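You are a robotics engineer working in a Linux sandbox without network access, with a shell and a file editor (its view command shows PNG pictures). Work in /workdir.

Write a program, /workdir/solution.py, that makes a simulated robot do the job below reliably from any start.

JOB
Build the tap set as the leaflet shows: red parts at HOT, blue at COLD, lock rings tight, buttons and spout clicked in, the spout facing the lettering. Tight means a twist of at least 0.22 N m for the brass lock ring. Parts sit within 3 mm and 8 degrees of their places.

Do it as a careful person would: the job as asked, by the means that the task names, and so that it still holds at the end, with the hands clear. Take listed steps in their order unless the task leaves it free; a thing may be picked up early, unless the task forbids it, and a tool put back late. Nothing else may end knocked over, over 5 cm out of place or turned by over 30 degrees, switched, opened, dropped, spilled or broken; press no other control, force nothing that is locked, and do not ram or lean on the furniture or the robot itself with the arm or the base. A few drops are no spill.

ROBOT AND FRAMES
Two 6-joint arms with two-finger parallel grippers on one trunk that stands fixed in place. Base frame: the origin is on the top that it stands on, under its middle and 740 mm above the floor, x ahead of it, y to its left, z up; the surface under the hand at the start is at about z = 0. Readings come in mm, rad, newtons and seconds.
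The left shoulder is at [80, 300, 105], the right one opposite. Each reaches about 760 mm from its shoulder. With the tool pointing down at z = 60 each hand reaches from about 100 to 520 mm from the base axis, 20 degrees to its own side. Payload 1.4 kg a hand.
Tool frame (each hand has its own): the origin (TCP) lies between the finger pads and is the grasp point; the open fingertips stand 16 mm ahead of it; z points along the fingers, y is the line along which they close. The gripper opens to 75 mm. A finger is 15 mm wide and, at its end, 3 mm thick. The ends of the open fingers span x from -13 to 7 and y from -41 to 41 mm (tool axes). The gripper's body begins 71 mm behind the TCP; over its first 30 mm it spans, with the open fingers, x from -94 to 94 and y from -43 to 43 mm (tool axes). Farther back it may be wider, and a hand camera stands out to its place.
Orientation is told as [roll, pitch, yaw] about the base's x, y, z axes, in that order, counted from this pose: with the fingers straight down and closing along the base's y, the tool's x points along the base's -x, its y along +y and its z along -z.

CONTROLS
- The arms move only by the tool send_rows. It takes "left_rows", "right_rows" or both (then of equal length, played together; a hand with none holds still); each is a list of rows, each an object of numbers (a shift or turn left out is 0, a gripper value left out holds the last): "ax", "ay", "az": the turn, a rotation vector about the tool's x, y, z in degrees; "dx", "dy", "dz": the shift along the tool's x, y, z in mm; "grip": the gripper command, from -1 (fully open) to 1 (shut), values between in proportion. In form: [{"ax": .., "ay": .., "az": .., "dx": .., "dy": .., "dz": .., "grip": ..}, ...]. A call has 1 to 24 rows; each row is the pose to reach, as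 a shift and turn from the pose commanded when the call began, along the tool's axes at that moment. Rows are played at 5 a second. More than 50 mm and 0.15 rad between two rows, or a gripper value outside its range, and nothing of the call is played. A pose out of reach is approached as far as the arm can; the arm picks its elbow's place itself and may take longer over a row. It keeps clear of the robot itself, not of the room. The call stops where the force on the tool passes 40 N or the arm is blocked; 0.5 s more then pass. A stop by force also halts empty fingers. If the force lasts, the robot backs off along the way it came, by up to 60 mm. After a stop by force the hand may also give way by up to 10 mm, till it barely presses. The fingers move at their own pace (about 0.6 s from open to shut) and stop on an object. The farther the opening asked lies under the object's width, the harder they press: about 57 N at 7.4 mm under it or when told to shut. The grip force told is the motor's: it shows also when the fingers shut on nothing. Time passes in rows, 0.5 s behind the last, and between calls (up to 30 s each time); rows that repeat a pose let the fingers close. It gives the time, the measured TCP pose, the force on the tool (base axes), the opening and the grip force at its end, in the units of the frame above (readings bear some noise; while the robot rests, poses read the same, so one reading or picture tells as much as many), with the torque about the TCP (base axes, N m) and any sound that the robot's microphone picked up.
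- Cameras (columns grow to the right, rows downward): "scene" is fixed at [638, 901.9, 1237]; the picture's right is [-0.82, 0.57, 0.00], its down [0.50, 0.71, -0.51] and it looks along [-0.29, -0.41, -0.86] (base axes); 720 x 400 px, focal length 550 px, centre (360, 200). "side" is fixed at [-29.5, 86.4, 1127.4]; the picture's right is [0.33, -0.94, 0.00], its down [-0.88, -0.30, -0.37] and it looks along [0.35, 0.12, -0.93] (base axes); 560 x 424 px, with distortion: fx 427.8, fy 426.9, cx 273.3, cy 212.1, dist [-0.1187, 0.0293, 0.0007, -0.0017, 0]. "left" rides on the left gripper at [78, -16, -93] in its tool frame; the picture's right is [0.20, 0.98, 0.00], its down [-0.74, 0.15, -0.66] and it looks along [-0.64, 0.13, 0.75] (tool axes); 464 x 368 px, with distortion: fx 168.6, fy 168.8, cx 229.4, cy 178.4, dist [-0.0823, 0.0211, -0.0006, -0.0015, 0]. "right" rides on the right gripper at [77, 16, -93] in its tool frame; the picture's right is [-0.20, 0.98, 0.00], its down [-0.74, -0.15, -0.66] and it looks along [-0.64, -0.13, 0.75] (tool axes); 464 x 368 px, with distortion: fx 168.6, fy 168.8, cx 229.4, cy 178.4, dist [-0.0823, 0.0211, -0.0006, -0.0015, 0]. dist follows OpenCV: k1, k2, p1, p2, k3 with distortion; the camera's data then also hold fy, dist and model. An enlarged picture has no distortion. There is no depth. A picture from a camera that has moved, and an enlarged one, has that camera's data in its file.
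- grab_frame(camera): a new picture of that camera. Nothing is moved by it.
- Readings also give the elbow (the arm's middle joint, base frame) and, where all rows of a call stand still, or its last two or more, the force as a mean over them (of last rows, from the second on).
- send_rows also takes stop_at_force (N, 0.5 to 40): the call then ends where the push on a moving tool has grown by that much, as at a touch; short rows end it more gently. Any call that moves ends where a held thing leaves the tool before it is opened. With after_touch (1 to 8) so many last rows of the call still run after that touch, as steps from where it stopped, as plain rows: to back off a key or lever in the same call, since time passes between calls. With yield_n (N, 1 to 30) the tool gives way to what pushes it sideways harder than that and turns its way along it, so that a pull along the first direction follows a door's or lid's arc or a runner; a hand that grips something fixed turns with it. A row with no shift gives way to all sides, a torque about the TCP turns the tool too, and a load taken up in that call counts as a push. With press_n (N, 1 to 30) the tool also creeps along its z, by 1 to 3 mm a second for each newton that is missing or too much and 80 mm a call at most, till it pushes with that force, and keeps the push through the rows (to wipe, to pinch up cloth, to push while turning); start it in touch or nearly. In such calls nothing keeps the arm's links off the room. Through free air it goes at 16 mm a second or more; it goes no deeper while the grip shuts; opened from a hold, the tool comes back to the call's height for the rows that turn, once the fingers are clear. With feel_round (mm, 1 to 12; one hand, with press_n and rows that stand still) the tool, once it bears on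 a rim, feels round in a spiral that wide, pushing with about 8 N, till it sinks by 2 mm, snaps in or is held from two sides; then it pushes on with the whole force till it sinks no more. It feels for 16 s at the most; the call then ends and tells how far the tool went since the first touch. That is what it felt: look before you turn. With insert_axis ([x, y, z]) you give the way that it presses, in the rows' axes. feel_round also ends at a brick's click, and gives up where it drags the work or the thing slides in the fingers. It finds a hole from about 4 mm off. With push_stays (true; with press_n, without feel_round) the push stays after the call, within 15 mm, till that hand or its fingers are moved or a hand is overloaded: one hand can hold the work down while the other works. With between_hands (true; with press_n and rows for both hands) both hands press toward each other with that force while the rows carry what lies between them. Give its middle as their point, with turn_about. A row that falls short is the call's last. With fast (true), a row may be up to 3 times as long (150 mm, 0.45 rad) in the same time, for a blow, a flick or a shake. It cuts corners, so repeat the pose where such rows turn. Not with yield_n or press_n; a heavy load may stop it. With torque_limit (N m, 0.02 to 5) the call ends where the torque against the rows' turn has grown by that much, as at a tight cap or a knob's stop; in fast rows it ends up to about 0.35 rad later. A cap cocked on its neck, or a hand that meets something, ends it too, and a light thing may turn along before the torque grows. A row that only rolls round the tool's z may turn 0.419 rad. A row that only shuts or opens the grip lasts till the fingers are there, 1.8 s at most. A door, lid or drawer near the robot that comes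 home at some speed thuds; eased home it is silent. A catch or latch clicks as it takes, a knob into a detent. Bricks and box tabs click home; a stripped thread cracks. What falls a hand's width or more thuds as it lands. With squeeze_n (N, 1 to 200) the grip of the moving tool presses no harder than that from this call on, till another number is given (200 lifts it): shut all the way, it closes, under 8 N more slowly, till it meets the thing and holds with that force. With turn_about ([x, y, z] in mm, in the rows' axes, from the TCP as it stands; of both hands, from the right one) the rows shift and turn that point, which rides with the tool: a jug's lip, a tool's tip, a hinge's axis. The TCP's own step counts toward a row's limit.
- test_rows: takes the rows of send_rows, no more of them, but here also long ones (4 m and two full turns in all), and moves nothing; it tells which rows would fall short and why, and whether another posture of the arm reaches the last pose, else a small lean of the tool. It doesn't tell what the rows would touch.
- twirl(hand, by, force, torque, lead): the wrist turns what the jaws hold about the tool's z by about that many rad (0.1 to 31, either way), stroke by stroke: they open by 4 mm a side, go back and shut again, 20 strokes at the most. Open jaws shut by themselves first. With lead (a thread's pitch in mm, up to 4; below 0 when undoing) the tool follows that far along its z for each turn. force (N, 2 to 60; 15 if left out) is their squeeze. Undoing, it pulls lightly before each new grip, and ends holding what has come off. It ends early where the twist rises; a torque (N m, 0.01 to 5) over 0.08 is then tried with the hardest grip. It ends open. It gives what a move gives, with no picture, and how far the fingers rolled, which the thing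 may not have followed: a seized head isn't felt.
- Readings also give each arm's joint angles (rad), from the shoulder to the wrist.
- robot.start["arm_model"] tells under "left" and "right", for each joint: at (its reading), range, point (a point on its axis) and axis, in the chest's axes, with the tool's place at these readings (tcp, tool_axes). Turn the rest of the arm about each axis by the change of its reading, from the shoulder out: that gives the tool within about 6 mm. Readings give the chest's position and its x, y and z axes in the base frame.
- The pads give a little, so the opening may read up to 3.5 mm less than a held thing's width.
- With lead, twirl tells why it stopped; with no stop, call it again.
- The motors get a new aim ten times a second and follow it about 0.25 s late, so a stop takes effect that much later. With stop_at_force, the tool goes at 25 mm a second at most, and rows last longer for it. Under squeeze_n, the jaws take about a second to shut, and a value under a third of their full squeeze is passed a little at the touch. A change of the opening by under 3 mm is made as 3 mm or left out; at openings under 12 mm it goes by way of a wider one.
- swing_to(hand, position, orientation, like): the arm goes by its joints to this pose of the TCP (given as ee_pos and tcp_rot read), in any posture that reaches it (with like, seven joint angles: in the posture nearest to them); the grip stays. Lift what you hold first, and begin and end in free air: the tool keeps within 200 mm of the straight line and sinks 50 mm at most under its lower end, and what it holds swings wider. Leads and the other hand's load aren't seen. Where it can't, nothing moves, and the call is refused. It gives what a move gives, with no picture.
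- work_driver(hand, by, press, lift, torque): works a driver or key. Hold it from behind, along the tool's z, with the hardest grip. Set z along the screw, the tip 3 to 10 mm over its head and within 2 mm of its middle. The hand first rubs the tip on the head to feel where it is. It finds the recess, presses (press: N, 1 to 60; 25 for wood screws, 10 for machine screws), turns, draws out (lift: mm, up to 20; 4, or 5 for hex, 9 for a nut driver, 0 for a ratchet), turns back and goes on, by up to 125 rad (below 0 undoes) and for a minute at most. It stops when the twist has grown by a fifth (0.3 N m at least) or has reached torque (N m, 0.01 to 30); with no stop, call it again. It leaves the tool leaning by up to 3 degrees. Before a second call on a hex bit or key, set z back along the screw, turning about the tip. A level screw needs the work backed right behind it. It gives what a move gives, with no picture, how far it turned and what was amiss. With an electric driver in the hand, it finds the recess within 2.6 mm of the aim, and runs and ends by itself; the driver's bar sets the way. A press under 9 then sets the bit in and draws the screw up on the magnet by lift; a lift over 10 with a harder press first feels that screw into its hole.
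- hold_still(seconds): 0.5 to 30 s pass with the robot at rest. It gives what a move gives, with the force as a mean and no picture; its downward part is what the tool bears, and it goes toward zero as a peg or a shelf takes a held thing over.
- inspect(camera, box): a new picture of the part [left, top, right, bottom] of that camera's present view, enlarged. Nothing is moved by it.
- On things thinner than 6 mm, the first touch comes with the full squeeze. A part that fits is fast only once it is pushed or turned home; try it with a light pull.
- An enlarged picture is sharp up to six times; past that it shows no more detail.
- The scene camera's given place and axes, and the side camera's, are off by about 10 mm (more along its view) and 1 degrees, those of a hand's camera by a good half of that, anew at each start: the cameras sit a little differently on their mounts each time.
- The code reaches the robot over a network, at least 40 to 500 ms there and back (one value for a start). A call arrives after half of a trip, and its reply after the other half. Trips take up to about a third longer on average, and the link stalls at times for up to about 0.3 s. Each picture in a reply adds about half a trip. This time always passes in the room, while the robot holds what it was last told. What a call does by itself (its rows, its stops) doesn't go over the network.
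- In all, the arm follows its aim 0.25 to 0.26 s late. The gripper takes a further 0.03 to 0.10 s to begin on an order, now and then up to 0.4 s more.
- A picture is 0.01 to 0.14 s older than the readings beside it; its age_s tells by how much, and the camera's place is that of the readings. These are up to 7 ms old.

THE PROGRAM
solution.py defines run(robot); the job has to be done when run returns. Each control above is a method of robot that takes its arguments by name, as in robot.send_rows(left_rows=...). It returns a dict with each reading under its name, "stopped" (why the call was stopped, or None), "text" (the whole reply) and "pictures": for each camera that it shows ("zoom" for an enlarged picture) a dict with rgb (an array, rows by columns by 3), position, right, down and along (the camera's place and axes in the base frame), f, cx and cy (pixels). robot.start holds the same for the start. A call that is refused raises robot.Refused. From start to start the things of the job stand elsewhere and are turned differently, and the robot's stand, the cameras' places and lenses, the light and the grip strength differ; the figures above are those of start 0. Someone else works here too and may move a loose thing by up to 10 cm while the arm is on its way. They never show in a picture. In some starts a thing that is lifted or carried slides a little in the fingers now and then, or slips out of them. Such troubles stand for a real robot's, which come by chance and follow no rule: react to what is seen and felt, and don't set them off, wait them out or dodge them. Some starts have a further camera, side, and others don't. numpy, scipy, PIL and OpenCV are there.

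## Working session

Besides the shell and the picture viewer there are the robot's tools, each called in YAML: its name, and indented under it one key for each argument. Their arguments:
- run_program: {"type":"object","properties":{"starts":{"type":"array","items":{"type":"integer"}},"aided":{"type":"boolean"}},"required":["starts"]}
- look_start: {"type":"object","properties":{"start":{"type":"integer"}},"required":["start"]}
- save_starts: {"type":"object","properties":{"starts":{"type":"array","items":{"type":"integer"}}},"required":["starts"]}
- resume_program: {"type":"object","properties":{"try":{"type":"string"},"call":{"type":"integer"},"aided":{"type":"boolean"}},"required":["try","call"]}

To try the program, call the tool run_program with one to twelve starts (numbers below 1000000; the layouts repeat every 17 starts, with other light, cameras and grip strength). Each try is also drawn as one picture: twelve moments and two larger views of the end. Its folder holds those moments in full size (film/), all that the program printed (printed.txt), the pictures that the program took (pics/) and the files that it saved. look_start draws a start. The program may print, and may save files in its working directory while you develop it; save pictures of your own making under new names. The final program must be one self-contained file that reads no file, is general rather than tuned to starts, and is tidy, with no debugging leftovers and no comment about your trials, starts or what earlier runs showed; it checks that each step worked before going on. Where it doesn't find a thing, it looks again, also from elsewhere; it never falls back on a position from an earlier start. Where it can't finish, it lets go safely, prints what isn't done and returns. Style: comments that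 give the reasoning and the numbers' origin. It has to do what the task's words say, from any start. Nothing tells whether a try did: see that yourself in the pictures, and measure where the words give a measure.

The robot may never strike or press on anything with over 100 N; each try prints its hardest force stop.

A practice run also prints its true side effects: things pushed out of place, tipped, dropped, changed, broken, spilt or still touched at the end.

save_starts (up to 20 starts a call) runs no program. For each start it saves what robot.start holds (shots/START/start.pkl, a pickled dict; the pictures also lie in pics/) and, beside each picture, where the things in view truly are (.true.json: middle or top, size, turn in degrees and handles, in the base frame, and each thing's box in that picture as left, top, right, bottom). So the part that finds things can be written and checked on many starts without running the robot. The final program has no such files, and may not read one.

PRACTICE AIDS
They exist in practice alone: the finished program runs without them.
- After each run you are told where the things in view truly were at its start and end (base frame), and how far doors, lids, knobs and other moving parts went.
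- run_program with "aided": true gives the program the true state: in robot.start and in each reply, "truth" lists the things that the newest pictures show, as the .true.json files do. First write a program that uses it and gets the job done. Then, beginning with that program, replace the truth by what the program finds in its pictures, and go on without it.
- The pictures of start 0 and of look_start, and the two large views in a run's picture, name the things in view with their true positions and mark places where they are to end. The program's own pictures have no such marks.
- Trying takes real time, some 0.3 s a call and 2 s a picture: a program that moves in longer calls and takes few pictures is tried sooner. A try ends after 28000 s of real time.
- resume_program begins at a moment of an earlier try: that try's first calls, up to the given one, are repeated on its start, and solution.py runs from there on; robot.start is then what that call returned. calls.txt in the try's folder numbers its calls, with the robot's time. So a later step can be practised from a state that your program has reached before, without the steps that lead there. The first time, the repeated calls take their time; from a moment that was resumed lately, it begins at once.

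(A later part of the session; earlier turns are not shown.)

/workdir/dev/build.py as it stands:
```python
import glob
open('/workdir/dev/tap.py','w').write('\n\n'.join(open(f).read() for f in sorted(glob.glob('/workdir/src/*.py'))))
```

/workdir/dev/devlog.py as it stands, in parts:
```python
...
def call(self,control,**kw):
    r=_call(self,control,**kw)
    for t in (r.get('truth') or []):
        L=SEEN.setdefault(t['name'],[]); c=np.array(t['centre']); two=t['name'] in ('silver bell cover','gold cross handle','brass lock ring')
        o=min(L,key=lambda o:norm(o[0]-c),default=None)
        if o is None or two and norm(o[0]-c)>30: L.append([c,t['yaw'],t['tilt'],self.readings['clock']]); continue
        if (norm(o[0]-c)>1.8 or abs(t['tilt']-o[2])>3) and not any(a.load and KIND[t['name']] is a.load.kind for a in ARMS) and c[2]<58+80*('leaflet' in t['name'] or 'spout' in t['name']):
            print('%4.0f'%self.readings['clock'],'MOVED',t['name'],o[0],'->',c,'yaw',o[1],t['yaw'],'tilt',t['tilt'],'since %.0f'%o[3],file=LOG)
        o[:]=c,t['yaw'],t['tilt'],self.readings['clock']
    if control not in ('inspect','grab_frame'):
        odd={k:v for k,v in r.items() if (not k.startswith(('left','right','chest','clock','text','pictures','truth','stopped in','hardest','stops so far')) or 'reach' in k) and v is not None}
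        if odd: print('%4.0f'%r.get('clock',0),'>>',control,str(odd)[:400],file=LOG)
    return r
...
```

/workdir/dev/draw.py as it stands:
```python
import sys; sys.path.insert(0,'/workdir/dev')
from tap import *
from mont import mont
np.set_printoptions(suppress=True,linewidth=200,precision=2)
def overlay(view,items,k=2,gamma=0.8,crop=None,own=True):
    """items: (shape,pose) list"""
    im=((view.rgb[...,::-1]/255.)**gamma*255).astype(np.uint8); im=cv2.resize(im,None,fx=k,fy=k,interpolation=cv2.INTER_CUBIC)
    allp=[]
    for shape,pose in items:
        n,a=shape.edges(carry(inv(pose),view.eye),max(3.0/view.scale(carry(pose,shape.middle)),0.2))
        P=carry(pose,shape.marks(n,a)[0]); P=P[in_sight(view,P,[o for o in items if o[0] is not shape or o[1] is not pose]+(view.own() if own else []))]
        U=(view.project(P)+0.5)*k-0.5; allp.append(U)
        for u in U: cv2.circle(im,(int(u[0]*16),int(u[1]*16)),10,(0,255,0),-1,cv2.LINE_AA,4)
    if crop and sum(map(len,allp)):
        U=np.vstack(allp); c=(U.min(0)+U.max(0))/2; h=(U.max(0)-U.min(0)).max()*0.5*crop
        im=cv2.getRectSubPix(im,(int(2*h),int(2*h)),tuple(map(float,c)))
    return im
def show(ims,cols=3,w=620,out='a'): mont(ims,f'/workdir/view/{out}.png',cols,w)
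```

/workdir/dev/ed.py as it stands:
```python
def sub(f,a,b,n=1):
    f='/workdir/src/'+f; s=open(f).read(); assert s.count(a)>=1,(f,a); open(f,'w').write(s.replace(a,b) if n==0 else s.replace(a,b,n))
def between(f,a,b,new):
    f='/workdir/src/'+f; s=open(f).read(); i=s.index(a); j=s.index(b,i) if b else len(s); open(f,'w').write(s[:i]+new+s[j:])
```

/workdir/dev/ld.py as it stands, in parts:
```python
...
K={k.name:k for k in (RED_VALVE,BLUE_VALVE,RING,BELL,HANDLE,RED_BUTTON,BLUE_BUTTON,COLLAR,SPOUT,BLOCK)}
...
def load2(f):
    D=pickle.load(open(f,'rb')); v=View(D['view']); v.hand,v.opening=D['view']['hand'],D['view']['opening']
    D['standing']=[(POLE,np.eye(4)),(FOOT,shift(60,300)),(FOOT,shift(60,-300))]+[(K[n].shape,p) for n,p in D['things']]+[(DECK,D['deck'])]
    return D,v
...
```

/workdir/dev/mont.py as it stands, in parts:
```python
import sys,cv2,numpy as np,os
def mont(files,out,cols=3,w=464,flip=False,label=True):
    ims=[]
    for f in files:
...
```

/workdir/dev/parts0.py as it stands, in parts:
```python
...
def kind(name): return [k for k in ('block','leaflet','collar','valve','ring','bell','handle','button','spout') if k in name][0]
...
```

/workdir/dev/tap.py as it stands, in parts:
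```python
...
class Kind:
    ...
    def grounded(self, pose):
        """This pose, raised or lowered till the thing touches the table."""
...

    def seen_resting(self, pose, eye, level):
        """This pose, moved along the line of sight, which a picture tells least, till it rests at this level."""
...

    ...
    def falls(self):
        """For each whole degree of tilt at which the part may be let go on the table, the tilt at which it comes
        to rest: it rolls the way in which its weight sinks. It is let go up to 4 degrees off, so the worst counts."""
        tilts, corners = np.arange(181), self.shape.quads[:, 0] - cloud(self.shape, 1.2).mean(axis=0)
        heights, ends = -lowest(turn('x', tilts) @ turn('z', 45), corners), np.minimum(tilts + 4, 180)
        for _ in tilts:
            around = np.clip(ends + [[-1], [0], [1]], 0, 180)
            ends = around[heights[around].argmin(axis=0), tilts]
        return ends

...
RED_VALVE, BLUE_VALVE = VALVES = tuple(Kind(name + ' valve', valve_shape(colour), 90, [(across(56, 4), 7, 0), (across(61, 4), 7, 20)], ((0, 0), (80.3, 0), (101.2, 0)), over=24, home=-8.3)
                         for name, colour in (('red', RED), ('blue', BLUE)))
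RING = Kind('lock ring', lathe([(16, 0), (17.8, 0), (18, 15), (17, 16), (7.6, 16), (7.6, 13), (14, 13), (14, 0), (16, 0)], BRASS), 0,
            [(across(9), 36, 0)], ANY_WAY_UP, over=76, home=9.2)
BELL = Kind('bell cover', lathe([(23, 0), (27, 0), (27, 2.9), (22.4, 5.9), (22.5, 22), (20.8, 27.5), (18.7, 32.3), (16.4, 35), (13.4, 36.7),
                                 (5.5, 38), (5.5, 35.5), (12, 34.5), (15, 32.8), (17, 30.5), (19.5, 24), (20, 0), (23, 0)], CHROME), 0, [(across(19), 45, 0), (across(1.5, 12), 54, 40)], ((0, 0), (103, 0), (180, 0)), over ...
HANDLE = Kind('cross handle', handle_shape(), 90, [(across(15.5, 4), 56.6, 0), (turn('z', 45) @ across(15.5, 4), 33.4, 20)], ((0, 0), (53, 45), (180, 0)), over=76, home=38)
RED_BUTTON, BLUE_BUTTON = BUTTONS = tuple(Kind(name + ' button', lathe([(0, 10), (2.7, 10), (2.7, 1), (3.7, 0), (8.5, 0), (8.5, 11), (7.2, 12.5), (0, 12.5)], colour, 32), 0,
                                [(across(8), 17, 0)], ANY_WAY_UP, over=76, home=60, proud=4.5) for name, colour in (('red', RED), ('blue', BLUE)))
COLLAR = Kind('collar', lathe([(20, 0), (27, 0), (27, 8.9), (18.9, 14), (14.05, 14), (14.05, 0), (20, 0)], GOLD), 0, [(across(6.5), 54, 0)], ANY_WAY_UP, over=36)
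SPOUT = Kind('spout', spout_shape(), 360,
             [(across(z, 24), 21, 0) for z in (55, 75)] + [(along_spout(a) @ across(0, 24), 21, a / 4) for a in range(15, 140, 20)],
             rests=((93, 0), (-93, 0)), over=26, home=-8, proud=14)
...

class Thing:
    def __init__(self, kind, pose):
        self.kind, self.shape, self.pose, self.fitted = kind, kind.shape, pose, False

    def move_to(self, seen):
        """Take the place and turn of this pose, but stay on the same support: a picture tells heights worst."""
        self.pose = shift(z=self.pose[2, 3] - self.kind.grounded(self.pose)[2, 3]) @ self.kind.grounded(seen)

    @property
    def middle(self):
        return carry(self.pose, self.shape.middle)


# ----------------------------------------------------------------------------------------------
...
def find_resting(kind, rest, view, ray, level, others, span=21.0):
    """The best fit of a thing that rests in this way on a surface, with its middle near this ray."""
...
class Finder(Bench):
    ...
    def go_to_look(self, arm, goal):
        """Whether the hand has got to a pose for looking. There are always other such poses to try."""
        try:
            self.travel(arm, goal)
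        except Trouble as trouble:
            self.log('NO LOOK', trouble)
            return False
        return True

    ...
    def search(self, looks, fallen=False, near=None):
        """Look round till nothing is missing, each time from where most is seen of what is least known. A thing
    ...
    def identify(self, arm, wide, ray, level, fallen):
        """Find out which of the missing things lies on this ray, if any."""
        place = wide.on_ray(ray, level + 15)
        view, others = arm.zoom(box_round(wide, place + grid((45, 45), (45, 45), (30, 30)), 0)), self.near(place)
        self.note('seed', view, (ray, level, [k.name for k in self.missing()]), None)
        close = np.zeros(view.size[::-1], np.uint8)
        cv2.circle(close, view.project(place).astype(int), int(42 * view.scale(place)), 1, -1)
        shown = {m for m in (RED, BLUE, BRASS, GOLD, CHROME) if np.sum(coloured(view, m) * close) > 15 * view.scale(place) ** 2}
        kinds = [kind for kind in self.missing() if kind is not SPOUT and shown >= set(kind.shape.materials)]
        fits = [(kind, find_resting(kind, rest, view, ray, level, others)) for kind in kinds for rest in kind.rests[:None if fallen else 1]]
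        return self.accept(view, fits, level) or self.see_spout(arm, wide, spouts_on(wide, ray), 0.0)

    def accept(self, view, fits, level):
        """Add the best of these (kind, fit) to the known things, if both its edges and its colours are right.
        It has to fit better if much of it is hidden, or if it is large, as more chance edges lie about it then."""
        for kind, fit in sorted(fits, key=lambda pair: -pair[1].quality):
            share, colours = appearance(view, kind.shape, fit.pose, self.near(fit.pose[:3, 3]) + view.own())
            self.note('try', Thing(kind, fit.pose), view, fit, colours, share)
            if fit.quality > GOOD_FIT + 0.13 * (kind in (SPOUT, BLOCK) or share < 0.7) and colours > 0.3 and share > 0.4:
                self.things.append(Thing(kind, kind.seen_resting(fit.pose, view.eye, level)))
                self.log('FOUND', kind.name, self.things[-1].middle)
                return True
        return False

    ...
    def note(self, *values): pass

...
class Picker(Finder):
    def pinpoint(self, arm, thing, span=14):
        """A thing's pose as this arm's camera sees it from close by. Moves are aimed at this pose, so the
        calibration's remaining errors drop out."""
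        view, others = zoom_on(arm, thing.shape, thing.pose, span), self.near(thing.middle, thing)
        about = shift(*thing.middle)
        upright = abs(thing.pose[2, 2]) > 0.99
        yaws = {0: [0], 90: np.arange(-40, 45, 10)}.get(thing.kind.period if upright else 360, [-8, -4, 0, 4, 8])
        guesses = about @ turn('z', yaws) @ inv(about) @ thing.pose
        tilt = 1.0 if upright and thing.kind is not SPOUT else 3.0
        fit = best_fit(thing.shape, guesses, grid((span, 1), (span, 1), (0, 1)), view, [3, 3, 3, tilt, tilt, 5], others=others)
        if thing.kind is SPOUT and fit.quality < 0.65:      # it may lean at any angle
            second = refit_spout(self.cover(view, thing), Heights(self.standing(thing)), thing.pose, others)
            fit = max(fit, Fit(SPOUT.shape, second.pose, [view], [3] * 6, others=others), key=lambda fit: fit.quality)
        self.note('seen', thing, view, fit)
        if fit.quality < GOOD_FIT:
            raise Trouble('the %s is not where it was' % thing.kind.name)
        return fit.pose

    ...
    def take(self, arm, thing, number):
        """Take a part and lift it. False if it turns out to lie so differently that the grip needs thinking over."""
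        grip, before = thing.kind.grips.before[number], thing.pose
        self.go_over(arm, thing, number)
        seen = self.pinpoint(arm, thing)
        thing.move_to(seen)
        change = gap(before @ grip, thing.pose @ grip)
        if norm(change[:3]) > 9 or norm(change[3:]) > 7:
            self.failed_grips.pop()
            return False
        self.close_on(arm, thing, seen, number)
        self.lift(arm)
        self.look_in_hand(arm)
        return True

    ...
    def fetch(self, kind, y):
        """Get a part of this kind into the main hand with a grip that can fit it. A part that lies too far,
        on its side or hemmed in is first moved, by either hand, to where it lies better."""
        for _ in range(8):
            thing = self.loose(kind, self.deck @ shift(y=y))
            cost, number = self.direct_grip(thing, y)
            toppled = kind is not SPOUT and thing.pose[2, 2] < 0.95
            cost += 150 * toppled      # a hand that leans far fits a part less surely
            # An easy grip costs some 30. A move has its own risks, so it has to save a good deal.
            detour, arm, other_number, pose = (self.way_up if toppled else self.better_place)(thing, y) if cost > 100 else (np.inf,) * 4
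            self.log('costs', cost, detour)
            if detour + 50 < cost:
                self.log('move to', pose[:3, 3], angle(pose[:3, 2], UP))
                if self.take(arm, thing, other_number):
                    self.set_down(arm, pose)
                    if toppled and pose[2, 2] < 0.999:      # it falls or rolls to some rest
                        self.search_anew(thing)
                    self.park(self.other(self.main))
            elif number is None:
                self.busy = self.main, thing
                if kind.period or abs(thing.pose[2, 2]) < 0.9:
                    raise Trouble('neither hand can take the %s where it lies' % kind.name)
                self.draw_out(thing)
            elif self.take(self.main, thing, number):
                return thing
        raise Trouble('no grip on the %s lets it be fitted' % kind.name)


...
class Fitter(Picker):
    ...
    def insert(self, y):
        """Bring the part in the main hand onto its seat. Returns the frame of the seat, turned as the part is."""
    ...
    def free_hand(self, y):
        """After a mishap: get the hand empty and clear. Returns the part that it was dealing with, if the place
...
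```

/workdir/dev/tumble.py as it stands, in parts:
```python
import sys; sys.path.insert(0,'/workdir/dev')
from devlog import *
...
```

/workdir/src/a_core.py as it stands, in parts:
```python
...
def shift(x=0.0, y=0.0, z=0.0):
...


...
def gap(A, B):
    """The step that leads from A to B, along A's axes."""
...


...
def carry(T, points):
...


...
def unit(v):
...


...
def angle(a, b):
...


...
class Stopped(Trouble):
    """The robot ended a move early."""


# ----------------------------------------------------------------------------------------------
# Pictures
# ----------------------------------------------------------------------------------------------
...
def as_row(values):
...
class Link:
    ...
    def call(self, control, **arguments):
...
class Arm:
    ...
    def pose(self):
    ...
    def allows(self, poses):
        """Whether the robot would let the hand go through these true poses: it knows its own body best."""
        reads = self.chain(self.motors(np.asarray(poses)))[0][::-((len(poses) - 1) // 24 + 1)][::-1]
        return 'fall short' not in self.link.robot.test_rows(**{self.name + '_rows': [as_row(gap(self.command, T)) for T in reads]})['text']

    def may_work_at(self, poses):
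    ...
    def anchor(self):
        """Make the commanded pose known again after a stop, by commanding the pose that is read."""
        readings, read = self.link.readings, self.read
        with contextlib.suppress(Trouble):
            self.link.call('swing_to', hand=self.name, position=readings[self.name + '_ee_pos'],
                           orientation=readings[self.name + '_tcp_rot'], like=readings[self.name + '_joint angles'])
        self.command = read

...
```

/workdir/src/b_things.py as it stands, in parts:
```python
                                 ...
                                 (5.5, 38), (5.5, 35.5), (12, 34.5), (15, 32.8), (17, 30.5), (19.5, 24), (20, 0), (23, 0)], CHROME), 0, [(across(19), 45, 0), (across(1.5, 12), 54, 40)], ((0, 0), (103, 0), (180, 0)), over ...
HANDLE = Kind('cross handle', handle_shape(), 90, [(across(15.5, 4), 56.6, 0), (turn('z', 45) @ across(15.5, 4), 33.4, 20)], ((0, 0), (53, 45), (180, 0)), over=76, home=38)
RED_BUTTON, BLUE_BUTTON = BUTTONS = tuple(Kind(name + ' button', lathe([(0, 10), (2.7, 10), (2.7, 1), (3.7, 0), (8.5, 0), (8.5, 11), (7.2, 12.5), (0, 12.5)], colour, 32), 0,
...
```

```bash
cd /workdir && python3 - <<'EOF'
import sys; sys.path.insert(0,'/workdir/dev')
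from ed import *
between('b_things.py','class Thing:',None,'''class Thing:
    def __init__(self, kind, pose, fallen=False):
        self.kind, self.shape, self.pose, self.fallen, self.fitted = kind, kind.shape, pose, fallen, False

    @property
    def level(self):
        """The height of what it rests on."""
        return self.pose[2, 3] - self.kind.grounded(self.pose)[2, 3]

    @property
    def middle(self):
        return carry(self.pose, self.shape.middle)
''')
sub('b_things.py',"It is let go up to 4 degrees off, so the worst counts.","The opening fingers may nudge it by 8 degrees.")
sub('b_things.py',"np.minimum(tilts + 4, 180)","np.minimum(tilts + 8, 180)")
sub('i_work.py',"        thing.move_to(seen)\n","        thing.pose = shift(z=thing.level) @ thing.kind.grounded(seen)      # a picture tells heights worst\n")
sub('i_work.py',"""        self.note('seen', thing, view, fit)
""","""        elif thing.kind is not SPOUT and thing.fallen:      # from afar, one way up may pass for another
            ray = unit(thing.middle - view.eye)
            second = max((find_resting(thing.kind, rest, view, ray, thing.level, others) for rest in thing.kind.rests), key=lambda fit: fit.quality)
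            fit = second if second.quality > fit.quality + 0.02 else fit
        self.note('seen', thing, view, fit)
""")
sub('i_work.py',"for _ in range(8):\n            thing = self.loose","for _ in range(12):\n            thing = self.loose")
sub('h_find.py',"return self.accept(view, fits, level) or","return self.accept(view, fits, level, fallen) or")
sub('h_find.py',"def accept(self, view, fits, level):","def accept(self, view, fits, level, fallen=False):")
sub('h_find.py',"Thing(kind, kind.seen_resting(fit.pose, view.eye, level)))","Thing(kind, kind.seen_resting(fit.pose, view.eye, level), fallen))")
sub('a_core.py',"""        return 'fall short' not in self.link.robot.test_rows(**{self.name + '_rows': [as_row(gap(self.command, T)) for T in reads]})['text']
""","""        with contextlib.suppress(Trouble):
            return 'fall short' not in self.link.call('test_rows', **{self.name + '_rows': [as_row(gap(self.command, T)) for T in reads]})['text']
        return False
""")
sub('j_fit.py',"            except Trouble as trouble:\n                print('%s: %s'","            except MISHAPS as trouble:\n                print('%s: %s'")
sub('j_fit.py',"with contextlib.suppress(Trouble):\n            self.free_hand(y)","with contextlib.suppress(*MISHAPS):\n            self.free_hand(y)")
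sub('j_fit.py',"    except Trouble as trouble:\n        print('Not done","    except MISHAPS as trouble:\n        print('Not done")
sub('a_core.py','''    """The robot ended a move early."""
''','''    """The robot ended a move early."""


MISHAPS = Trouble, ValueError, IndexError      # the latter come up where a picture or a plan offers nothing to choose from
''')
EOF
sed -i "s/if control not in ('inspect','grab_frame'):/if control not in ('inspect','grab_frame','test_rows'):/" dev/devlog.py
python3 dev/build.py; python3 -c "
import sys; sys.path.insert(0,'dev')
from tap import *
for k in (RED_BUTTON,RING,BELL,COLLAR,HANDLE,RED_VALVE):
    f=k.falls; print(k.name,[(int(i),int(f[i])) for i in range(181) if i==0 or f[i]!=f[i-1]])
"; cp dev/tumble.py solution.py
```

```text
red button [(0, 0), (47, 90), (112, 131), (124, 180)]
lock ring [(0, 0), (56, 89), (101, 180)]
bell cover [(0, 0), (50, 107), (121, 130), (130, 180)]
collar [(0, 0), (70, 90), (88, 180)]
cross handle [(0, 0), (31, 45), (86, 180)]
red valve [(0, 0), (9, 101), (170, 180)]
```

```bash
cd /workdir && sed -i 's/((0, 0), (53, 45), (180, 0))/((0, 0), (45, 45), (180, 0))/' src/b_things.py && python3 dev/build.py && sed -i 's/^PLAN=.*/PLAN=[(RED_BUTTON,120,175),(BLUE_BUTTON,80,110),(COLLAR,120,170),(HANDLE,120,170),(RING,120,175),(COLLAR,120,170),(BELL,100,140),(RING,120,175)]/' dev/tumble.py && cp dev/tumble.py solution.py
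```

```text
(no output)
```

run_program:
  starts: [0,2,10,12]
  aided: true

```text
start 0: the program ran to its end; ended at 671 s after 968 calls; force stops 0; side effects: tap lock1 is still touched; picture: runs/044_start0/film.png
truly, at the start (base frame, mm): red valve middle [408.0, 296.0, 38.0], turned -75.0 degrees; silver bell cover middle [196.0, 299.0, 19.0], turned 8.0 degrees; gold cross handle middle [221.0, -167.0, 11.0], turned -112.0 degrees; blue valve middle [121.0, 463.0, 38.0], turned 43.0 degrees; silver bell cover middle [314.0, -90.0, 19.0], turned 147.0 degrees; gold cross handle middle [223.0, -69.0, 11.0], turned -10.0 degrees; gold spout collar middle [613.0, 480.0, 7.0], turned 3.0 degrees; brass lock ring middle [361.0, 613.0, 8.0], turned 37.0 degrees; red button middle [118.0, 378.0, 6.0], turned 78.0 degrees; brass lock ring middle [233.0, 543.0, 8.0], turned -80.0 degrees; blue button middle [121.0, 122.0, 6.0], turned -175.0 degrees; silver spout middle [406.0, 413.0, 14.0], turned 96.0 degrees; valve block middle [294.0, 455.0, 13.0], turned -90.0 degrees; tap set leaflet middle [560.0, 102.0, 133.0], turned -88.0 degrees
truly, at the end (base frame, mm): red valve middle [408.0, 296.0, 38.0], turned -75.0 degrees; silver bell cover middle [196.0, 299.0, 19.0], turned 8.0 degrees; gold cross handle middle [221.0, -167.0, 11.0], turned -112.0 degrees; blue valve middle [121.0, 463.0, 38.0], turned 43.0 degrees; silver bell cover middle [314.0, -90.0, 19.0], turned 147.0 degrees; gold cross handle middle [223.0, -69.0, 11.0], turned -10.0 degrees; gold spout collar middle [585.0, 494.0, 7.0], turned 28.0 degrees; brass lock ring middle [361.0, 613.0, 8.0], turned 37.0 degrees; red button middle [118.0, 378.0, 6.0],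 turned 78.0 degrees; brass lock ring middle [172.0, -144.0, 75.0], turned 150.0 degrees; blue button middle [121.0, 122.0, 6.0], turned -175.0 degrees; silver spout middle [406.0, 413.0, 14.0], turned 96.0 degrees

start 2: the program ran to its end; ended at 969 s after 784 calls; force stops 0; side effects: none; picture: runs/044_start2/film.png
truly, at the start (base frame, mm): red valve middle [414.0, -231.0, 38.0], turned 102.0 degrees; silver bell cover middle [412.0, -366.0, 19.0], turned 167.0 degrees; gold cross handle middle [357.0, -628.0, 11.0], turned -65.0 degrees; blue valve middle [547.0, -23.0, 38.0], turned 53.0 degrees; silver bell cover middle [209.0, -473.0, 19.0], turned -22.0 degrees; gold cross handle middle [325.0, -510.0, 11.0], turned 129.0 degrees; gold spout collar middle [439.0, 106.0, 7.0], turned 33.0 degrees; brass lock ring middle [158.0, 73.0, 8.0], turned 178.0 degrees; red button middle [121.0, -145.0, 6.0], turned -156.0 degrees; brass lock ring middle [329.0, 184.0, 8.0], turned -18.0 degrees; blue button middle [182.0, -374.0, 6.0], turned 32.0 degrees; silver spout middle [348.0, -60.0, 25.0], turned -60.0 degrees; valve block middle [252.0, -11.0, 13.0], turned -86.0 degrees; tap set leaflet middle [591.0, -320.0, 133.0], turned -91.0 degrees
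truly, at the end (base frame, mm): red valve middle [414.0, -231.0, 38.0], turned 102.0 degrees; silver bell cover middle [412.0, -366.0, 19.0], turned 167.0 degrees; gold cross handle middle [357.0, -628.0, 11.0], turned -65.0 degrees; blue valve middle [547.0, -23.0, 38.0], turned 53.0 degrees; silver bell cover middle [209.0, -473.0, 19.0], turned -22.0 degrees; gold cross handle middle [287.0, -540.0, 11.0], turned 118.0 degrees; gold spout collar middle [147.0, -630.0, 7.0], turned -73.0 degrees; brass lock ring middle [158.0, 73.0, 8.0], turned 177.0 degrees; red button middle [121.0, -145.0, 6.0], turned -156.0 degrees; brass lock ring middle [305.0, 194.0, 8.0], turned 177.0 degrees; blue button middle [224.0, -585.0, 6.0], turned 61.0 degrees; silver spout middle [348.0, -60.0, 25.0], turned -60.0 degrees; valve block middle [252.0, -11.0, 13.0], turned -86.0 degrees

start 10: the program ran to its end; ended at 912 s after 700 calls; force stops 0; side effects: none; picture: runs/044_start10/film.png
truly, at the start (base frame, mm): red valve middle [317.0, 261.0, 38.0], turned 4.0 degrees; silver bell cover middle [178.0, -365.0, 19.0], turned 45.0 degrees; gold cross handle middle [402.0, -511.0, 11.0], turned -131.0 degrees; blue valve middle [402.0, -146.0, 38.0], turned 103.0 degrees; silver bell cover middle [165.0, -270.0, 19.0], turned 19.0 degrees; gold cross handle middle [349.0, -640.0, 11.0], turned 152.0 degrees; gold spout collar middle [156.0, 111.0, 7.0], turned -90.0 degrees; brass lock ring middle [443.0, 171.0, 8.0], turned -127.0 degrees; red button middle [243.0, -139.0, 6.0], turned -135.0 degrees; brass lock ring middle [420.0, 251.0, 8.0], turned 79.0 degrees; blue button middle [183.0, -190.0, 6.0], turned 73.0 degrees; silver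 spout middle [390.0, 81.0, 28.0], turned -127.0 degrees; tap set leaflet middle [585.0, -215.0, 133.0], turned -95.0 degrees; valve block middle [345.0, 50.0, 13.0], turned -90.0 degrees
truly, at the end (base frame, mm): red valve middle [317.0, 261.0, 38.0], turned 4.0 degrees; silver bell cover middle [178.0, -365.0, 19.0], turned 45.0 degrees; gold cross handle middle [161.0, -584.0, 11.0], turned -67.0 degrees; blue valve middle [402.0, -146.0, 38.0], turned 103.0 degrees; silver bell cover middle [165.0, -270.0, 19.0], turned 19.0 degrees; gold cross handle middle [349.0, -640.0, 11.0], turned 152.0 degrees; gold spout collar middle [325.0, -497.0, 7.0], turned -65.0 degrees; brass lock ring middle [240.0, -580.0, 8.0], turned -69.0 degrees; brass lock ring middle [420.0, 251.0, 8.0], turned 79.0 degrees; blue button middle [134.0, 16.0, 6.0], turned -26.0 degrees; silver spout middle [390.0, 81.0, 28.0], turned -127.0 degrees; valve block middle [345.0, 50.0, 13.0], turned -90.0 degrees

start 12: the program ran to its end; ended at 1394 s after 1059 calls; force stops 0; side effects: none; picture: runs/044_start12/film.png
truly, at the start (base frame, mm): red valve middle [312.0, 143.0, 38.0], turned -12.0 degrees; silver bell cover middle [295.0, -435.0, 19.0], turned -76.0 degrees; gold cross handle middle [411.0, -645.0, 11.0], turned 105.0 degrees; blue valve middle [184.0, -67.0, 38.0], turned 91.0 degrees; silver bell cover middle [450.0, -219.0, 19.0], turned -100.0 degrees; gold cross handle middle [315.0, -560.0, 11.0], turned 59.0 degrees; gold spout collar middle [163.0, 66.0, 7.0], turned -89.0 degrees; brass lock ring middle [180.0, 238.0, 8.0], turned 177.0 degrees; red button middle [185.0, -18.0, 6.0], turned 175.0 degrees; brass lock ring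 middle [413.0, 236.0, 8.0], turned -59.0 degrees; blue button middle [235.0, -171.0, 6.0], turned -6.0 degrees; silver spout middle [454.0, 78.0, 14.0], turned 164.0 degrees; tap set leaflet middle [631.0, -249.0, 133.0], turned -81.0 degrees; valve block middle [342.0, 69.0, 13.0], turned -92.0 degrees
truly, at the end (base frame, mm): red valve middle [312.0, 143.0, 38.0], turned -12.0 degrees; silver bell cover middle [295.0, -435.0, 19.0], turned -76.0 degrees; gold cross handle middle [411.0, -645.0, 11.0], turned 105.0 degrees; blue valve middle [184.0, -67.0, 38.0], turned 91.0 degrees; silver bell cover middle [450.0, -219.0, 19.0], turned -100.0 degrees; gold cross handle middle [220.0, -579.0, 11.0], turned 30.0 degrees; gold spout collar middle [376.0, -430.0, 7.0], turned 177.0 degrees; brass lock ring middle [324.0, -504.0, 8.0], turned 6.0 degrees; red button middle [185.0, -18.0, 6.0], turned 175.0 degrees; brass lock ring middle [413.0, 236.0, 8.0], turned -59.0 degrees; blue button middle [181.0, -672.0, 6.0], turned -120.0 degrees; silver spout middle [454.0, 78.0, 14.0], turned 164.0 degrees; valve block middle [342.0, 69.0, 13.0], turned -92.0 degrees; tap set leaflet middle [631.0, -249.0, 133.0], turned -81.0 degrees
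```

```bash
cd /workdir && for s in 0 2 10 12; do echo "== $s"; grep -E "TUMBLED|RESULT|TROUBLE|move to|Error|File|>> " runs/044_start$s/log.txt | grep -v thud | sed 's/from \[.*//' | cut -c1-150 | head -60; done
```

```text
== 0
 340 TROUBLE the fingers shut to 0 mm on the red button
 354 TUMBLED red button [117. 376.   6.] 1.18 truth ([118.0, 378.0, 6.0], 'tilt', 0) 
 397 TUMBLED collar [631. 516.   7.] 0.09 truth ([637.0, 517.0, 7.0], 'tilt', 0) 
 434 TUMBLED collar [645. 458.   7.] 0.14 truth ([651.0, 456.0, 7.0], 'tilt', 0) 
 473 TUMBLED collar [581. 495.   7.] 0.29 truth ([587.0, 496.0, 7.0], 'tilt', 0) 
 492 >> send_rows {'stopped': 'stopped in row 4 (left hand): the held thing left the tool; the commanded pose is now the measured one'}
 493 TROUBLE the left arm stopped: stopped in row 4 (left hand): the held thing left the tool; the commanded pose is now the measured one
 504 TUMBLED collar [580. 492.   7.] 0.47 truth ([585.0, 494.0, 7.0], 'tilt', 0) 
 540 TUMBLED lock ring [119.  23.   9.] 1.74 truth ([119.0, 24.0, 8.0], 'tilt', 0) 
 574 TUMBLED lock ring [ 157. -100.    8.] 1.25 truth ([156.0, -99.0, 8.0], 'tilt', 0) 
 607 TUMBLED lock ring [ 169. -128.    8.] 1.16 truth ([169.0, -127.0, 8.0], 'tilt', 0) 
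 629 RESULT lock ring in hand tilt 0.53 ([169.0, -127.0, 38.0], 'tilt', 0)
 633 >> send_rows {'left hand out of reach, approached as far as the arm can': 'row 7 (row 7: the arm would meet the other arm; short by 6.0 mm and 0.
 633 TROUBLE the left arm cannot get there
 634 >> send_rows {'left hand out of reach, approached as far as the arm can': 'row 1 (row 1: the arm would meet the other arm; short by 12.0 mm and 0
 634 TROUBLE2 the left arm cannot get there
 634 TROUBLE neither hand can take the bell cover where it lies
 671 >> send_rows {'left hand out of reach, approached as far as the arm can': 'row 1 (row 1: the arm would meet the other arm; short by 12.0 mm and 0
 671 TROUBLE2 the left arm cannot get there
== 2
 233 TUMBLED blue button [19. 63.  6.] 178.60 truth ([20.0, 56.0, 6.0], 'tilt', 180) 
 233 move to [478.23  27.65  10.28] 100.00
 309 TUMBLED blue button [486.  27.   9.] 86.24 truth ([484.0, 22.0, 8.0], 'tilt', 86) 
 309 move to [ 232.11 -636.79    2.15] 14.68
 356 TUMBLED blue button [ 235. -637.    6.] 1.09 truth ([234.0, -640.0, 6.0], 'tilt', 0) 
 371 RESULT blue button in hand tilt 0.98 ([234.0, -639.0, 39.0], 'tilt', 1)
 419 TUMBLED cross handle [194. 156.  12.] 2.52 truth ([192.0, 149.0, 11.0], 'tilt', 0) 
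 458 TUMBLED cross handle [171. 232.  12.] 177.91 truth ([167.0, 221.0, 11.0], 'tilt', 180) 
 458 move to [397.62 181.98  22.82] 177.91
 481 move to [206.83  89.9   22.65] 179.08
 543 TUMBLED cross handle [204.  96.  12.] 178.22 truth None 
 543 move to [ 150.76 -567.08   22.78] 178.22
 593 TUMBLED cross handle [ 152. -569.   12.] 178.42 truth None 
 593 move to [ 165.51 -594.79   22.75] 178.42
 629 TUMBLED cross handle [ 165. -599.   11.] 178.77 truth None 
 629 move to [315.4  103.09  27.07] 85.88
 681 TUMBLED cross handle [296. 101.  12.] 2.06 truth ([293.0, 95.0, 11.0], 'tilt', 0) 
 699 RESULT cross handle in hand tilt 0.73 ([292.0, 94.0, 42.0], 'tilt', 0)
 764 TUMBLED collar [218. 215.   8.] 178.36 truth ([217.0, 206.0, 7.0], 'tilt', 180) 
 764 move to [455.33  36.    26.96] 87.69
 835 TUMBLED collar [452.  32.  27.] 89.99 truth ([451.0, 27.0, 26.0], 'tilt', 90) 
 835 move to [ 141.26 -617.81   10.48] 22.83
 887 TUMBLED collar [ 136. -624.    8.] 1.64 truth ([137.0, -626.0, 7.0], 'tilt', 0) 
 906 RESULT collar in hand tilt 1.15 ([136.0, -626.0, 41.0], 'tilt', 0)
 957 TROUBLE the right arm stopped: stopped in row 18 (right hand): the held thing left the tool; the commanded pose is now the measured one
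 967 TUMBLED lock ring [161.  80.   9.] 1.83 truth ([158.0, 73.0, 8.0], 'tilt', 0) 
== 10
 282 TUMBLED blue button [ 386. -464.    9.] 85.58 truth ([388.0, -465.0, 8.0], 'tilt', 86) 
 282 move to [ 233.54 -633.64    3.4 ] 23.57
 328 TUMBLED blue button [ 237. -635.    6.] 1.12 truth ([237.0, -636.0, 6.0], 'tilt', 0) 
 348 RESULT blue button in hand tilt 1.15 ([235.0, -635.0, 37.0], 'tilt', 1)
 410 TUMBLED cross handle [ 324. -548.   11.] 179.38 truth ([324.0, -550.0, 11.0], 'tilt', 180) 
 410 move to [ 179.84 -535.92   22.6 ] 179.38
 438 >> send_rows {'stopped': 'stopped in row 6 (right hand): the held thing left the tool; the commanded pose is now the measured one'}
 438 TROUBLE the right arm stopped: stopped in row 6 (right hand): the held thing left the tool; the commanded pose is now the measured one
 448 TUMBLED cross handle [ 161. -582.   12.] 2.01 truth ([161.0, -584.0, 11.0], 'tilt', 0) 
 499 TUMBLED collar [ 563. -545.    7.] 0.25 truth ([565.0, -545.0, 7.0], 'tilt', 0) 
 534 TUMBLED collar [ 601. -551.    7.] 179.63 truth ([603.0, -557.0, 7.0], 'tilt', 180) 
 534 move to [ 340.52 -528.05   26.93] 86.09
 544 move to [ 274.36 -546.19   26.91] 87.68
 589 TUMBLED collar [ 271. -556.   27.] 89.87 truth ([271.0, -556.0, 27.0], 'tilt', 90) 
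 589 move to [ 311.67 -566.11   12.14] 26.72
 637 TUMBLED collar [ 316. -571.    7.] 0.38 truth ([315.0, -574.0, 7.0], 'tilt', 0) 
 659 RESULT collar in hand tilt 0.66 ([315.0, -574.0, 36.0], 'tilt', 0)
 678 move to [159.2  -42.79   0.  ] 0.00
 772 TUMBLED lock ring [ 470. -498.    9.] 177.66 truth ([473.0, -499.0, 8.0], 'tilt', 180) 
 772 move to [ 387.35 -448.82   20.17] 99.45
 824 TUMBLED lock ring [ 395. -455.   18.] 88.79 truth ([396.0, -458.0, 17.0], 'tilt', 90) 
 824 move to [ 398.91 -538.72   14.  ] 51.85
 869 TUMBLED lock ring [ 400. -524.    8.] 1.32 truth ([401.0, -525.0, 8.0], 'tilt', 0) 
 892 RESULT lock ring in hand tilt 1.05 ([400.0, -524.0, 36.0], 'tilt', 1)
== 12
 201 TUMBLED blue button [ 343. -448.    9.] 89.36 truth ([344.0, -449.0, 8.0], 'tilt', 90) 
 201 move to [ 170.95 -603.61    5.63] 41.45
 240 TUMBLED blue button [ 171. -605.    6.] 0.82 truth ([170.0, -606.0, 6.0], 'tilt', 0) 
 246 TROUBLE the blue button is not where it was
 255 TUMBLED blue button [ 182. -671.    6.] 0.52 truth ([181.0, -672.0, 6.0], 'tilt', 0) 
 287 TUMBLED cross handle [ 460. -446.   11.] 179.47 truth ([464.0, -445.0, 11.0], 'tilt', 180) 
 287 move to [ 306.78 -554.23   22.59] 179.47
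 331 TUMBLED cross handle [ 309. -555.   11.] 179.38 truth ([310.0, -557.0, 11.0], 'tilt', 180) 
 331 move to [ 171.92 -567.93   22.6 ] 179.38
 372 TUMBLED cross handle [ 174. -571.   11.] 179.21 truth ([174.0, -573.0, 11.0], 'tilt', 180) 
 372 move to [ 248.73 -632.44   22.63] 179.21
 415 TUMBLED cross handle [ 250. -634.   11.] 179.25 truth None 
 415 move to [ 294.52 -518.65   22.62] 179.25
 455 TUMBLED cross handle [ 297. -521.   11.] 179.26 truth ([297.0, -522.0, 11.0], 'tilt', 180) 
 455 move to [ 181.57 -521.51   22.7 ] 178.75
 495 TUMBLED cross handle [ 182. -520.   11.] 179.46 truth ([181.0, -521.0, 11.0], 'tilt', 180) 
 495 move to [ 224.88 -496.51   22.7 ] 178.76
 530 TUMBLED cross handle [ 227. -499.   11.] 179.28 truth ([226.0, -501.0, 11.0], 'tilt', 180) 
 530 move to [ 144.56 -617.06   22.61] 179.28
 567 TUMBLED cross handle [ 146. -620.   11.] 179.50 truth ([146.0, -623.0, 11.0], 'tilt', 180) 
 567 move to [ 245.25 -548.52   22.58] 179.50
 606 TUMBLED cross handle [ 247. -551.   11.] 179.57 truth ([246.0, -554.0, 11.0], 'tilt', 180) 
 606 move to [ 274.05 -615.76   22.57] 179.57
 644 TUMBLED cross handle [ 275. -619.   11.] 179.37 truth ([277.0, -620.0, 11.0], 'tilt', 180) 
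 644 move to [ 165.49 -610.83   23.11] 175.85
 685 TUMBLED cross handle [ 169. -611.   11.] 178.98 truth ([168.0, -614.0, 11.0], 'tilt', 180) 
 685 move to [ 138.19 -568.19   22.66] 178.98
 725 TUMBLED cross handle [ 142. -571.   11.] 179.27 truth None 
 725 move to [ 218.4  -573.39   22.62] 179.27
 758 TUMBLED cross handle [ 221. -576.   11.] 179.59 truth ([220.0, -579.0, 11.0], 'tilt', 180) 
 758 TROUBLE no grip on the cross handle lets it be fitted
 800 TUMBLED collar [ 521. -526.    7.] 0.19 truth ([524.0, -529.0, 7.0], 'tilt', 0) 
 834 TUMBLED collar [ 476. -510.    7.] 179.82 truth ([478.0, -511.0, 7.0], 'tilt', 180) 
 834 move to [ 296.71 -540.88   15.83] 174.22
 877 TUMBLED collar [ 297. -540.    7.] 179.55 truth ([297.0, -543.0, 7.0], 'tilt', 180) 
 877 move to [ 451.32 -516.37   26.97] 87.97
 921 TUMBLED collar [ 490. -480.    7.] 179.70 truth ([491.0, -483.0, 7.0], 'tilt', 180) 
 921 move to [ 427.45 -547.35   14.1 ] 179.70
 965 TUMBLED collar [ 427. -546.    7.] 179.79 truth ([429.0, -548.0, 7.0], 'tilt', 180) 
 965 move to [ 362.92 -463.85   14.07] 179.79
1006 TUMBLED collar [ 364. -464.    7.] 179.56 truth None 
1006 move to [ 384.2  -512.6    26.91] 86.24
1051 TUMBLED collar [ 391. -503.   27.] 90.21 truth ([391.0, -506.0, 27.0], 'tilt', 90) 
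1051 move to [ 293.67 -648.77    8.73] 18.86
1100 TUMBLED collar [ 298. -653.    7.] 0.48 truth ([299.0, -655.0, 7.0], 'tilt', 0) 
1114 RESULT collar in hand tilt 1.39 ([298.0, -654.0, 34.0], 'tilt', 1)
1134 move to [178.67  50.26   0.  ] 0.00
1214 TUMBLED lock ring [178. 168.   8.] 0.87 truth ([173.0, 168.0, 8.0], 'tilt', 0) 
1261 TUMBLED lock ring [ 94. -85.   8.] 178.61 truth ([91.0, -87.0, 8.0], 'tilt', 180) 
1261 move to [ 352.36 -498.64   19.99] 98.48
1304 TUMBLED lock ring [ 341. -496.   18.] 89.29 truth ([343.0, -497.0, 17.0], 'tilt', 90) 
1304 move to [ 151.51 -597.52   11.88] 41.88
1316 move to [ 234.23 -483.25    9.38] 31.80
1323 move to [ 235.51 -484.87    8.  ] 26.71
1360 TUMBLED lock ring [ 243. -492.    8.] 1.34 truth ([243.0, -493.0, 8.0], 'tilt', 0) 
1375 RESULT lock ring in hand tilt 0.43 ([242.0, -492.0, 39.0], 'tilt', 0)
```

```bash
cd /workdir && awk '$1>=185 && $1<=345' runs/044_start0/log.txt | grep -v -E "try|seed|scan" | cut -c1-200; awk '$1>=300 && $1<=345' runs/044_start0/moves.txt | cut -c1-170
```

```text
 257 FOUND red button [116.51 374.75   6.37]
 271 FOUND bell cover [195.29 298.07  19.22]
 271 costs 148.77 160.23
 271 grip left red button [116.51 374.75   6.37] lean 15.55 opening 75.00
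 332 #107 seen red button 0.59 [-2.24  1.15 11.02 -2.23 -5.49 -0.42]
 340 TROUBLE the fingers shut to 0 mm on the red button
 332 l follow route 19 at [137.7 395.5  65. ] q [ 29. -14. 121.  85.  -7.  35.] cmd-read [ 0.17  0.13  0.64 -0.42 -0.37 -0.27] F [-0.1 -0.8  2. ]
 335 l settle close_on 8 at [127.  399.9  65.7] q [ 36. -19. 122.  84.  -4.  43.] cmd-read [-0.03 -0.05  0.37 -0.03 -0.08  0.02] F [-0.2  0.7  0.6]
 337 l settle close_on 8 at [124.8 398.3  64.7] q [ 36. -19. 123.  84.  -4.  43.] cmd-read [-0.19 -0.11  0.24 -0.28 -0.24 -0.11] F [ 1.1 -0.2 -0.1]
 339 l glide reach 6 at [119.6 398.5  30. ] q [ 37. -18. 130.  75.  -4.  44.] cmd-read [ 0.26 -0.09  0.55 -0.52 -0.26  0.42] F [0.9 0.8 0.9]
 343 l glide let_go 2 at [119.2 399.7  29.3] q [ 37. -18. 130.  75.  -4.  45.] cmd-read [-0.16 -0.18  0.27 -0.06 -0.2  -0.1 ] F [0.4 0.1 1.2]
```

```bash
cd /workdir && python3 dev/mont.py 2 600 runs/044_start0/107_seen.jpg runs/044_start0/$(ls runs/044_start0 | grep try | awk -F_ '$1>107' | head -1); grep -h "seen" runs/040_start*/log.txt runs/03[46]_start*/log.txt | python3 -c "
import sys,re,numpy as np
R=[(l.split('seen ')[1][:10],np.array(re.search(r'\[(.*?)\]',l)[1].split(),float)) for l in sys.stdin if '#' in l]
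z=np.array([r[1][2] for r in R if 'spout' not in r[0]]); print(len(z),np.percentile(z,[0,1,5,50,95,99,100]))"
```

```text
278 [-9.2    -7.2121 -5.113   0.8     4.0775  8.7207 11.48  ]
```

View /workdir/view/a.png

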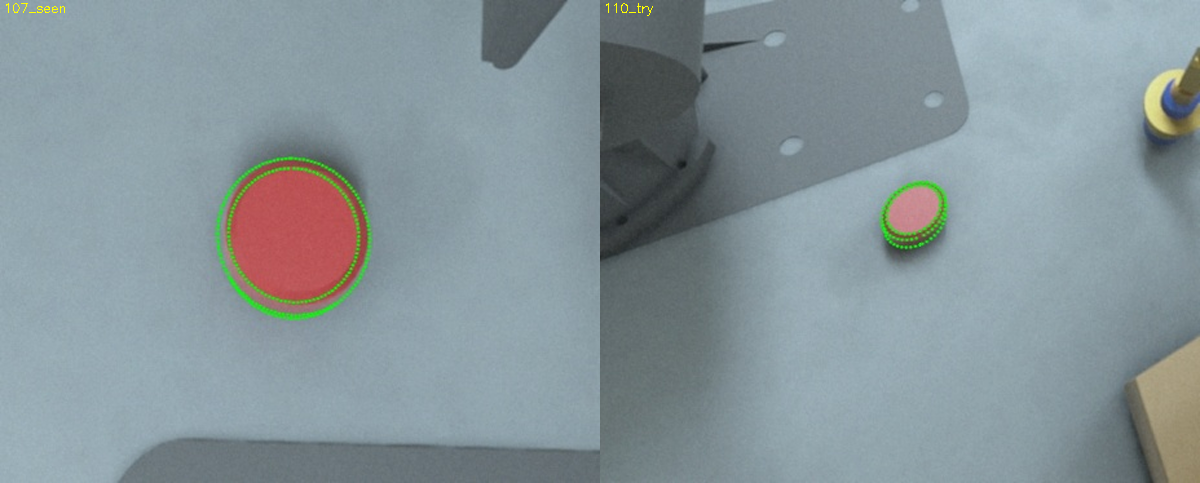

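```bash
cd /workdir && python3 - <<'EOF'
import glob,re,numpy as np
np.set_printoptions(suppress=True,precision=1,linewidth=200)
out=[]
for f in sorted(glob.glob('runs/04[034]_start*/log.txt')+glob.glob('runs/03[46]_start*/log.txt')):
    L=[l for l in open(f) if re.search(r'#\d+ (seen|held)| grip ',l)]
    for g,a,b in zip(L,L[1:],L[2:]):
        if ' grip ' in g and ' seen ' in a and ' held ' in b and 'spout' not in a:
            v=lambda l:np.array(re.search(r'\[(.*?)\]',l)[1].split(),float)
            if v(g)[2]>45: continue
            out.append((a.split('seen ')[1].split(' 0.')[0],v(a)[2],v(b)[2],float(re.search(r' (0\.\d\d) ',a)[1]),f[5:16],a.split()[1],v(g)[:2],g.split()[2]))
for k in sorted(set(o[0] for o in out)):
    A=np.array([o[1:3] for o in out if o[0]==k]); print(k,len(A),'seen dz mean %.1f sd %.1f'%(A[:,0].mean(),A[:,0].std()),'| held dz mean %.1f sd %.1f'%(A[:,1].mean(),A[:,1].std()),'corr %.2f'%np.corrcoef(A.T)[0,1])
for o in out:
    if abs(o[1])>6 or abs(o[2])>2.5: print(*o)
EOF
```

```text
bell cover 40 seen dz mean -1.1 sd 3.0 | held dz mean 0.7 sd 2.0 corr 0.06
blue button 29 seen dz mean 1.7 sd 1.3 | held dz mean -0.3 sd 1.2 corr -0.03
blue valve 28 seen dz mean 0.3 sd 1.8 | held dz mean 0.3 sd 0.4 corr 0.36
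collar 45 seen dz mean 0.3 sd 3.9 | held dz mean 0.0 sd 0.6 corr -0.03
cross handle 61 seen dz mean -0.4 sd 3.4 | held dz mean -0.1 sd 0.9 corr -0.23
lock ring 122 seen dz mean 0.1 sd 2.6 | held dz mean 0.3 sd 0.5 corr -0.09
red button 21 seen dz mean 1.8 sd 1.2 | held dz mean 0.4 sd 0.8 corr -0.30
red valve 28 seen dz mean 0.3 sd 2.5 | held dz mean 0.4 sd 0.4 corr 0.23
bell cover -2.37 3.42 0.56 034_start16 #98 [ 294.4 -462.7] right
red valve 7.83 0.92 0.74 034_start4/ #69 [376.8 176.1] right
lock ring 11.48 0.31 0.63 034_start4/ #90 [190.5 142.6] right
collar 10.33 0.53 0.78 034_start4/ #135 [180.2  73.5] right
lock ring -8.07 -0.32 0.74 034_start9/ #100 [353.1 196.8] right
collar -6.13 0.39 0.71 036_start0/ #128 [603.5 481.3] left
red valve 6.22 0.71 0.71 036_start11 #71 [ 132.9 -233.5] left
lock ring -6.79 0.63 0.7 036_start11 #86 [356.4  42.5] right
bell cover -9.2 -0.19 0.69 036_start11 #100 [ 519.6 -556.2] right
bell cover -3.78 3.45 0.56 036_start11 #106 [ 184.  -584.1] right
cross handle -7.42 -2.43 0.59 036_start11 #122 [ 452.1 -643. ] right
cross handle -7.02 -0.64 0.57 036_start4/ #101 [ 496.7 -592.7] right
bell cover -4.58 2.85 0.56 040_start3/ #142 [289.8  -0.4] left
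bell cover -7.15 0.8 0.61 040_start5/ #86 [ 456.6 -580.9] right
bell cover -5.87 -9.1 0.57 040_start5/ #92 [ 293.4 -679. ] right
bell cover -2.93 2.56 0.59 043_start13 #130 [ 253.3 -528.3] right
blue button 2.65 -4.03 0.79 043_start7/ #136 [ 403.3 -411.9] right
collar -7.86 -0.04 0.71 044_start0/ #111 [607.2 476.9] left
collar -8.34 -0.28 0.72 044_start0/ #116 [630.6 515.5] left
collar -8.4 0.87 0.73 044_start0/ #121 [645.1 458.3] left
collar -6.01 -0.7 0.71 044_start12 #148 [ 521.  -526.2] right
blue button 2.01 -3.12 0.76 044_start2/ #103 [485.6  27.3] right
cross handle 7.67 -1.06 0.69 044_start2/ #122 [194.  155.8] right
cross handle -7.07 0.56 0.73 044_start2/ #142 [204.5  95.5] right
```

```bash
cd /workdir && python3 - <<'EOF'
import sys; sys.path.insert(0,'/workdir/dev')
from ld import *
D,v=load2('/workdir/runs/044_start0/107.pkl'); k=K[D['name']]
P=D['pose']; way=unit(carry(P,k.shape.middle)-v.eye)
P0=shift(*P[:3,3])
for d in (-5,0,5,10,15,20):
    f=Fit(k.shape,shift(*way*d)@P0,[v],[3,3,3,1,1,5],(0.8,0.5,0.3,0.2)); print(d,round(f.quality,2),gap(D['guess'],f.pose))
print(angle(way,-UP))
EOF
```

```text
-5 0.6 [-2.35  1.27 11.95 -2.09 -5.73  0.47]
0 0.6 [-2.3   1.21 11.59 -2.15 -5.69  0.29]
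5 0.6 [-2.26  1.18 11.27 -2.05 -5.73  0.04]
10 0.59 [-2.24  1.2  11.15 -1.96 -5.67 -0.36]
15 0.6 [-2.19  1.08 10.81 -2.36 -5.63  0.49]
20 0.72 [-1.13  0.72  2.54  0.57 -0.01 -0.18]
10.381507114338127
```

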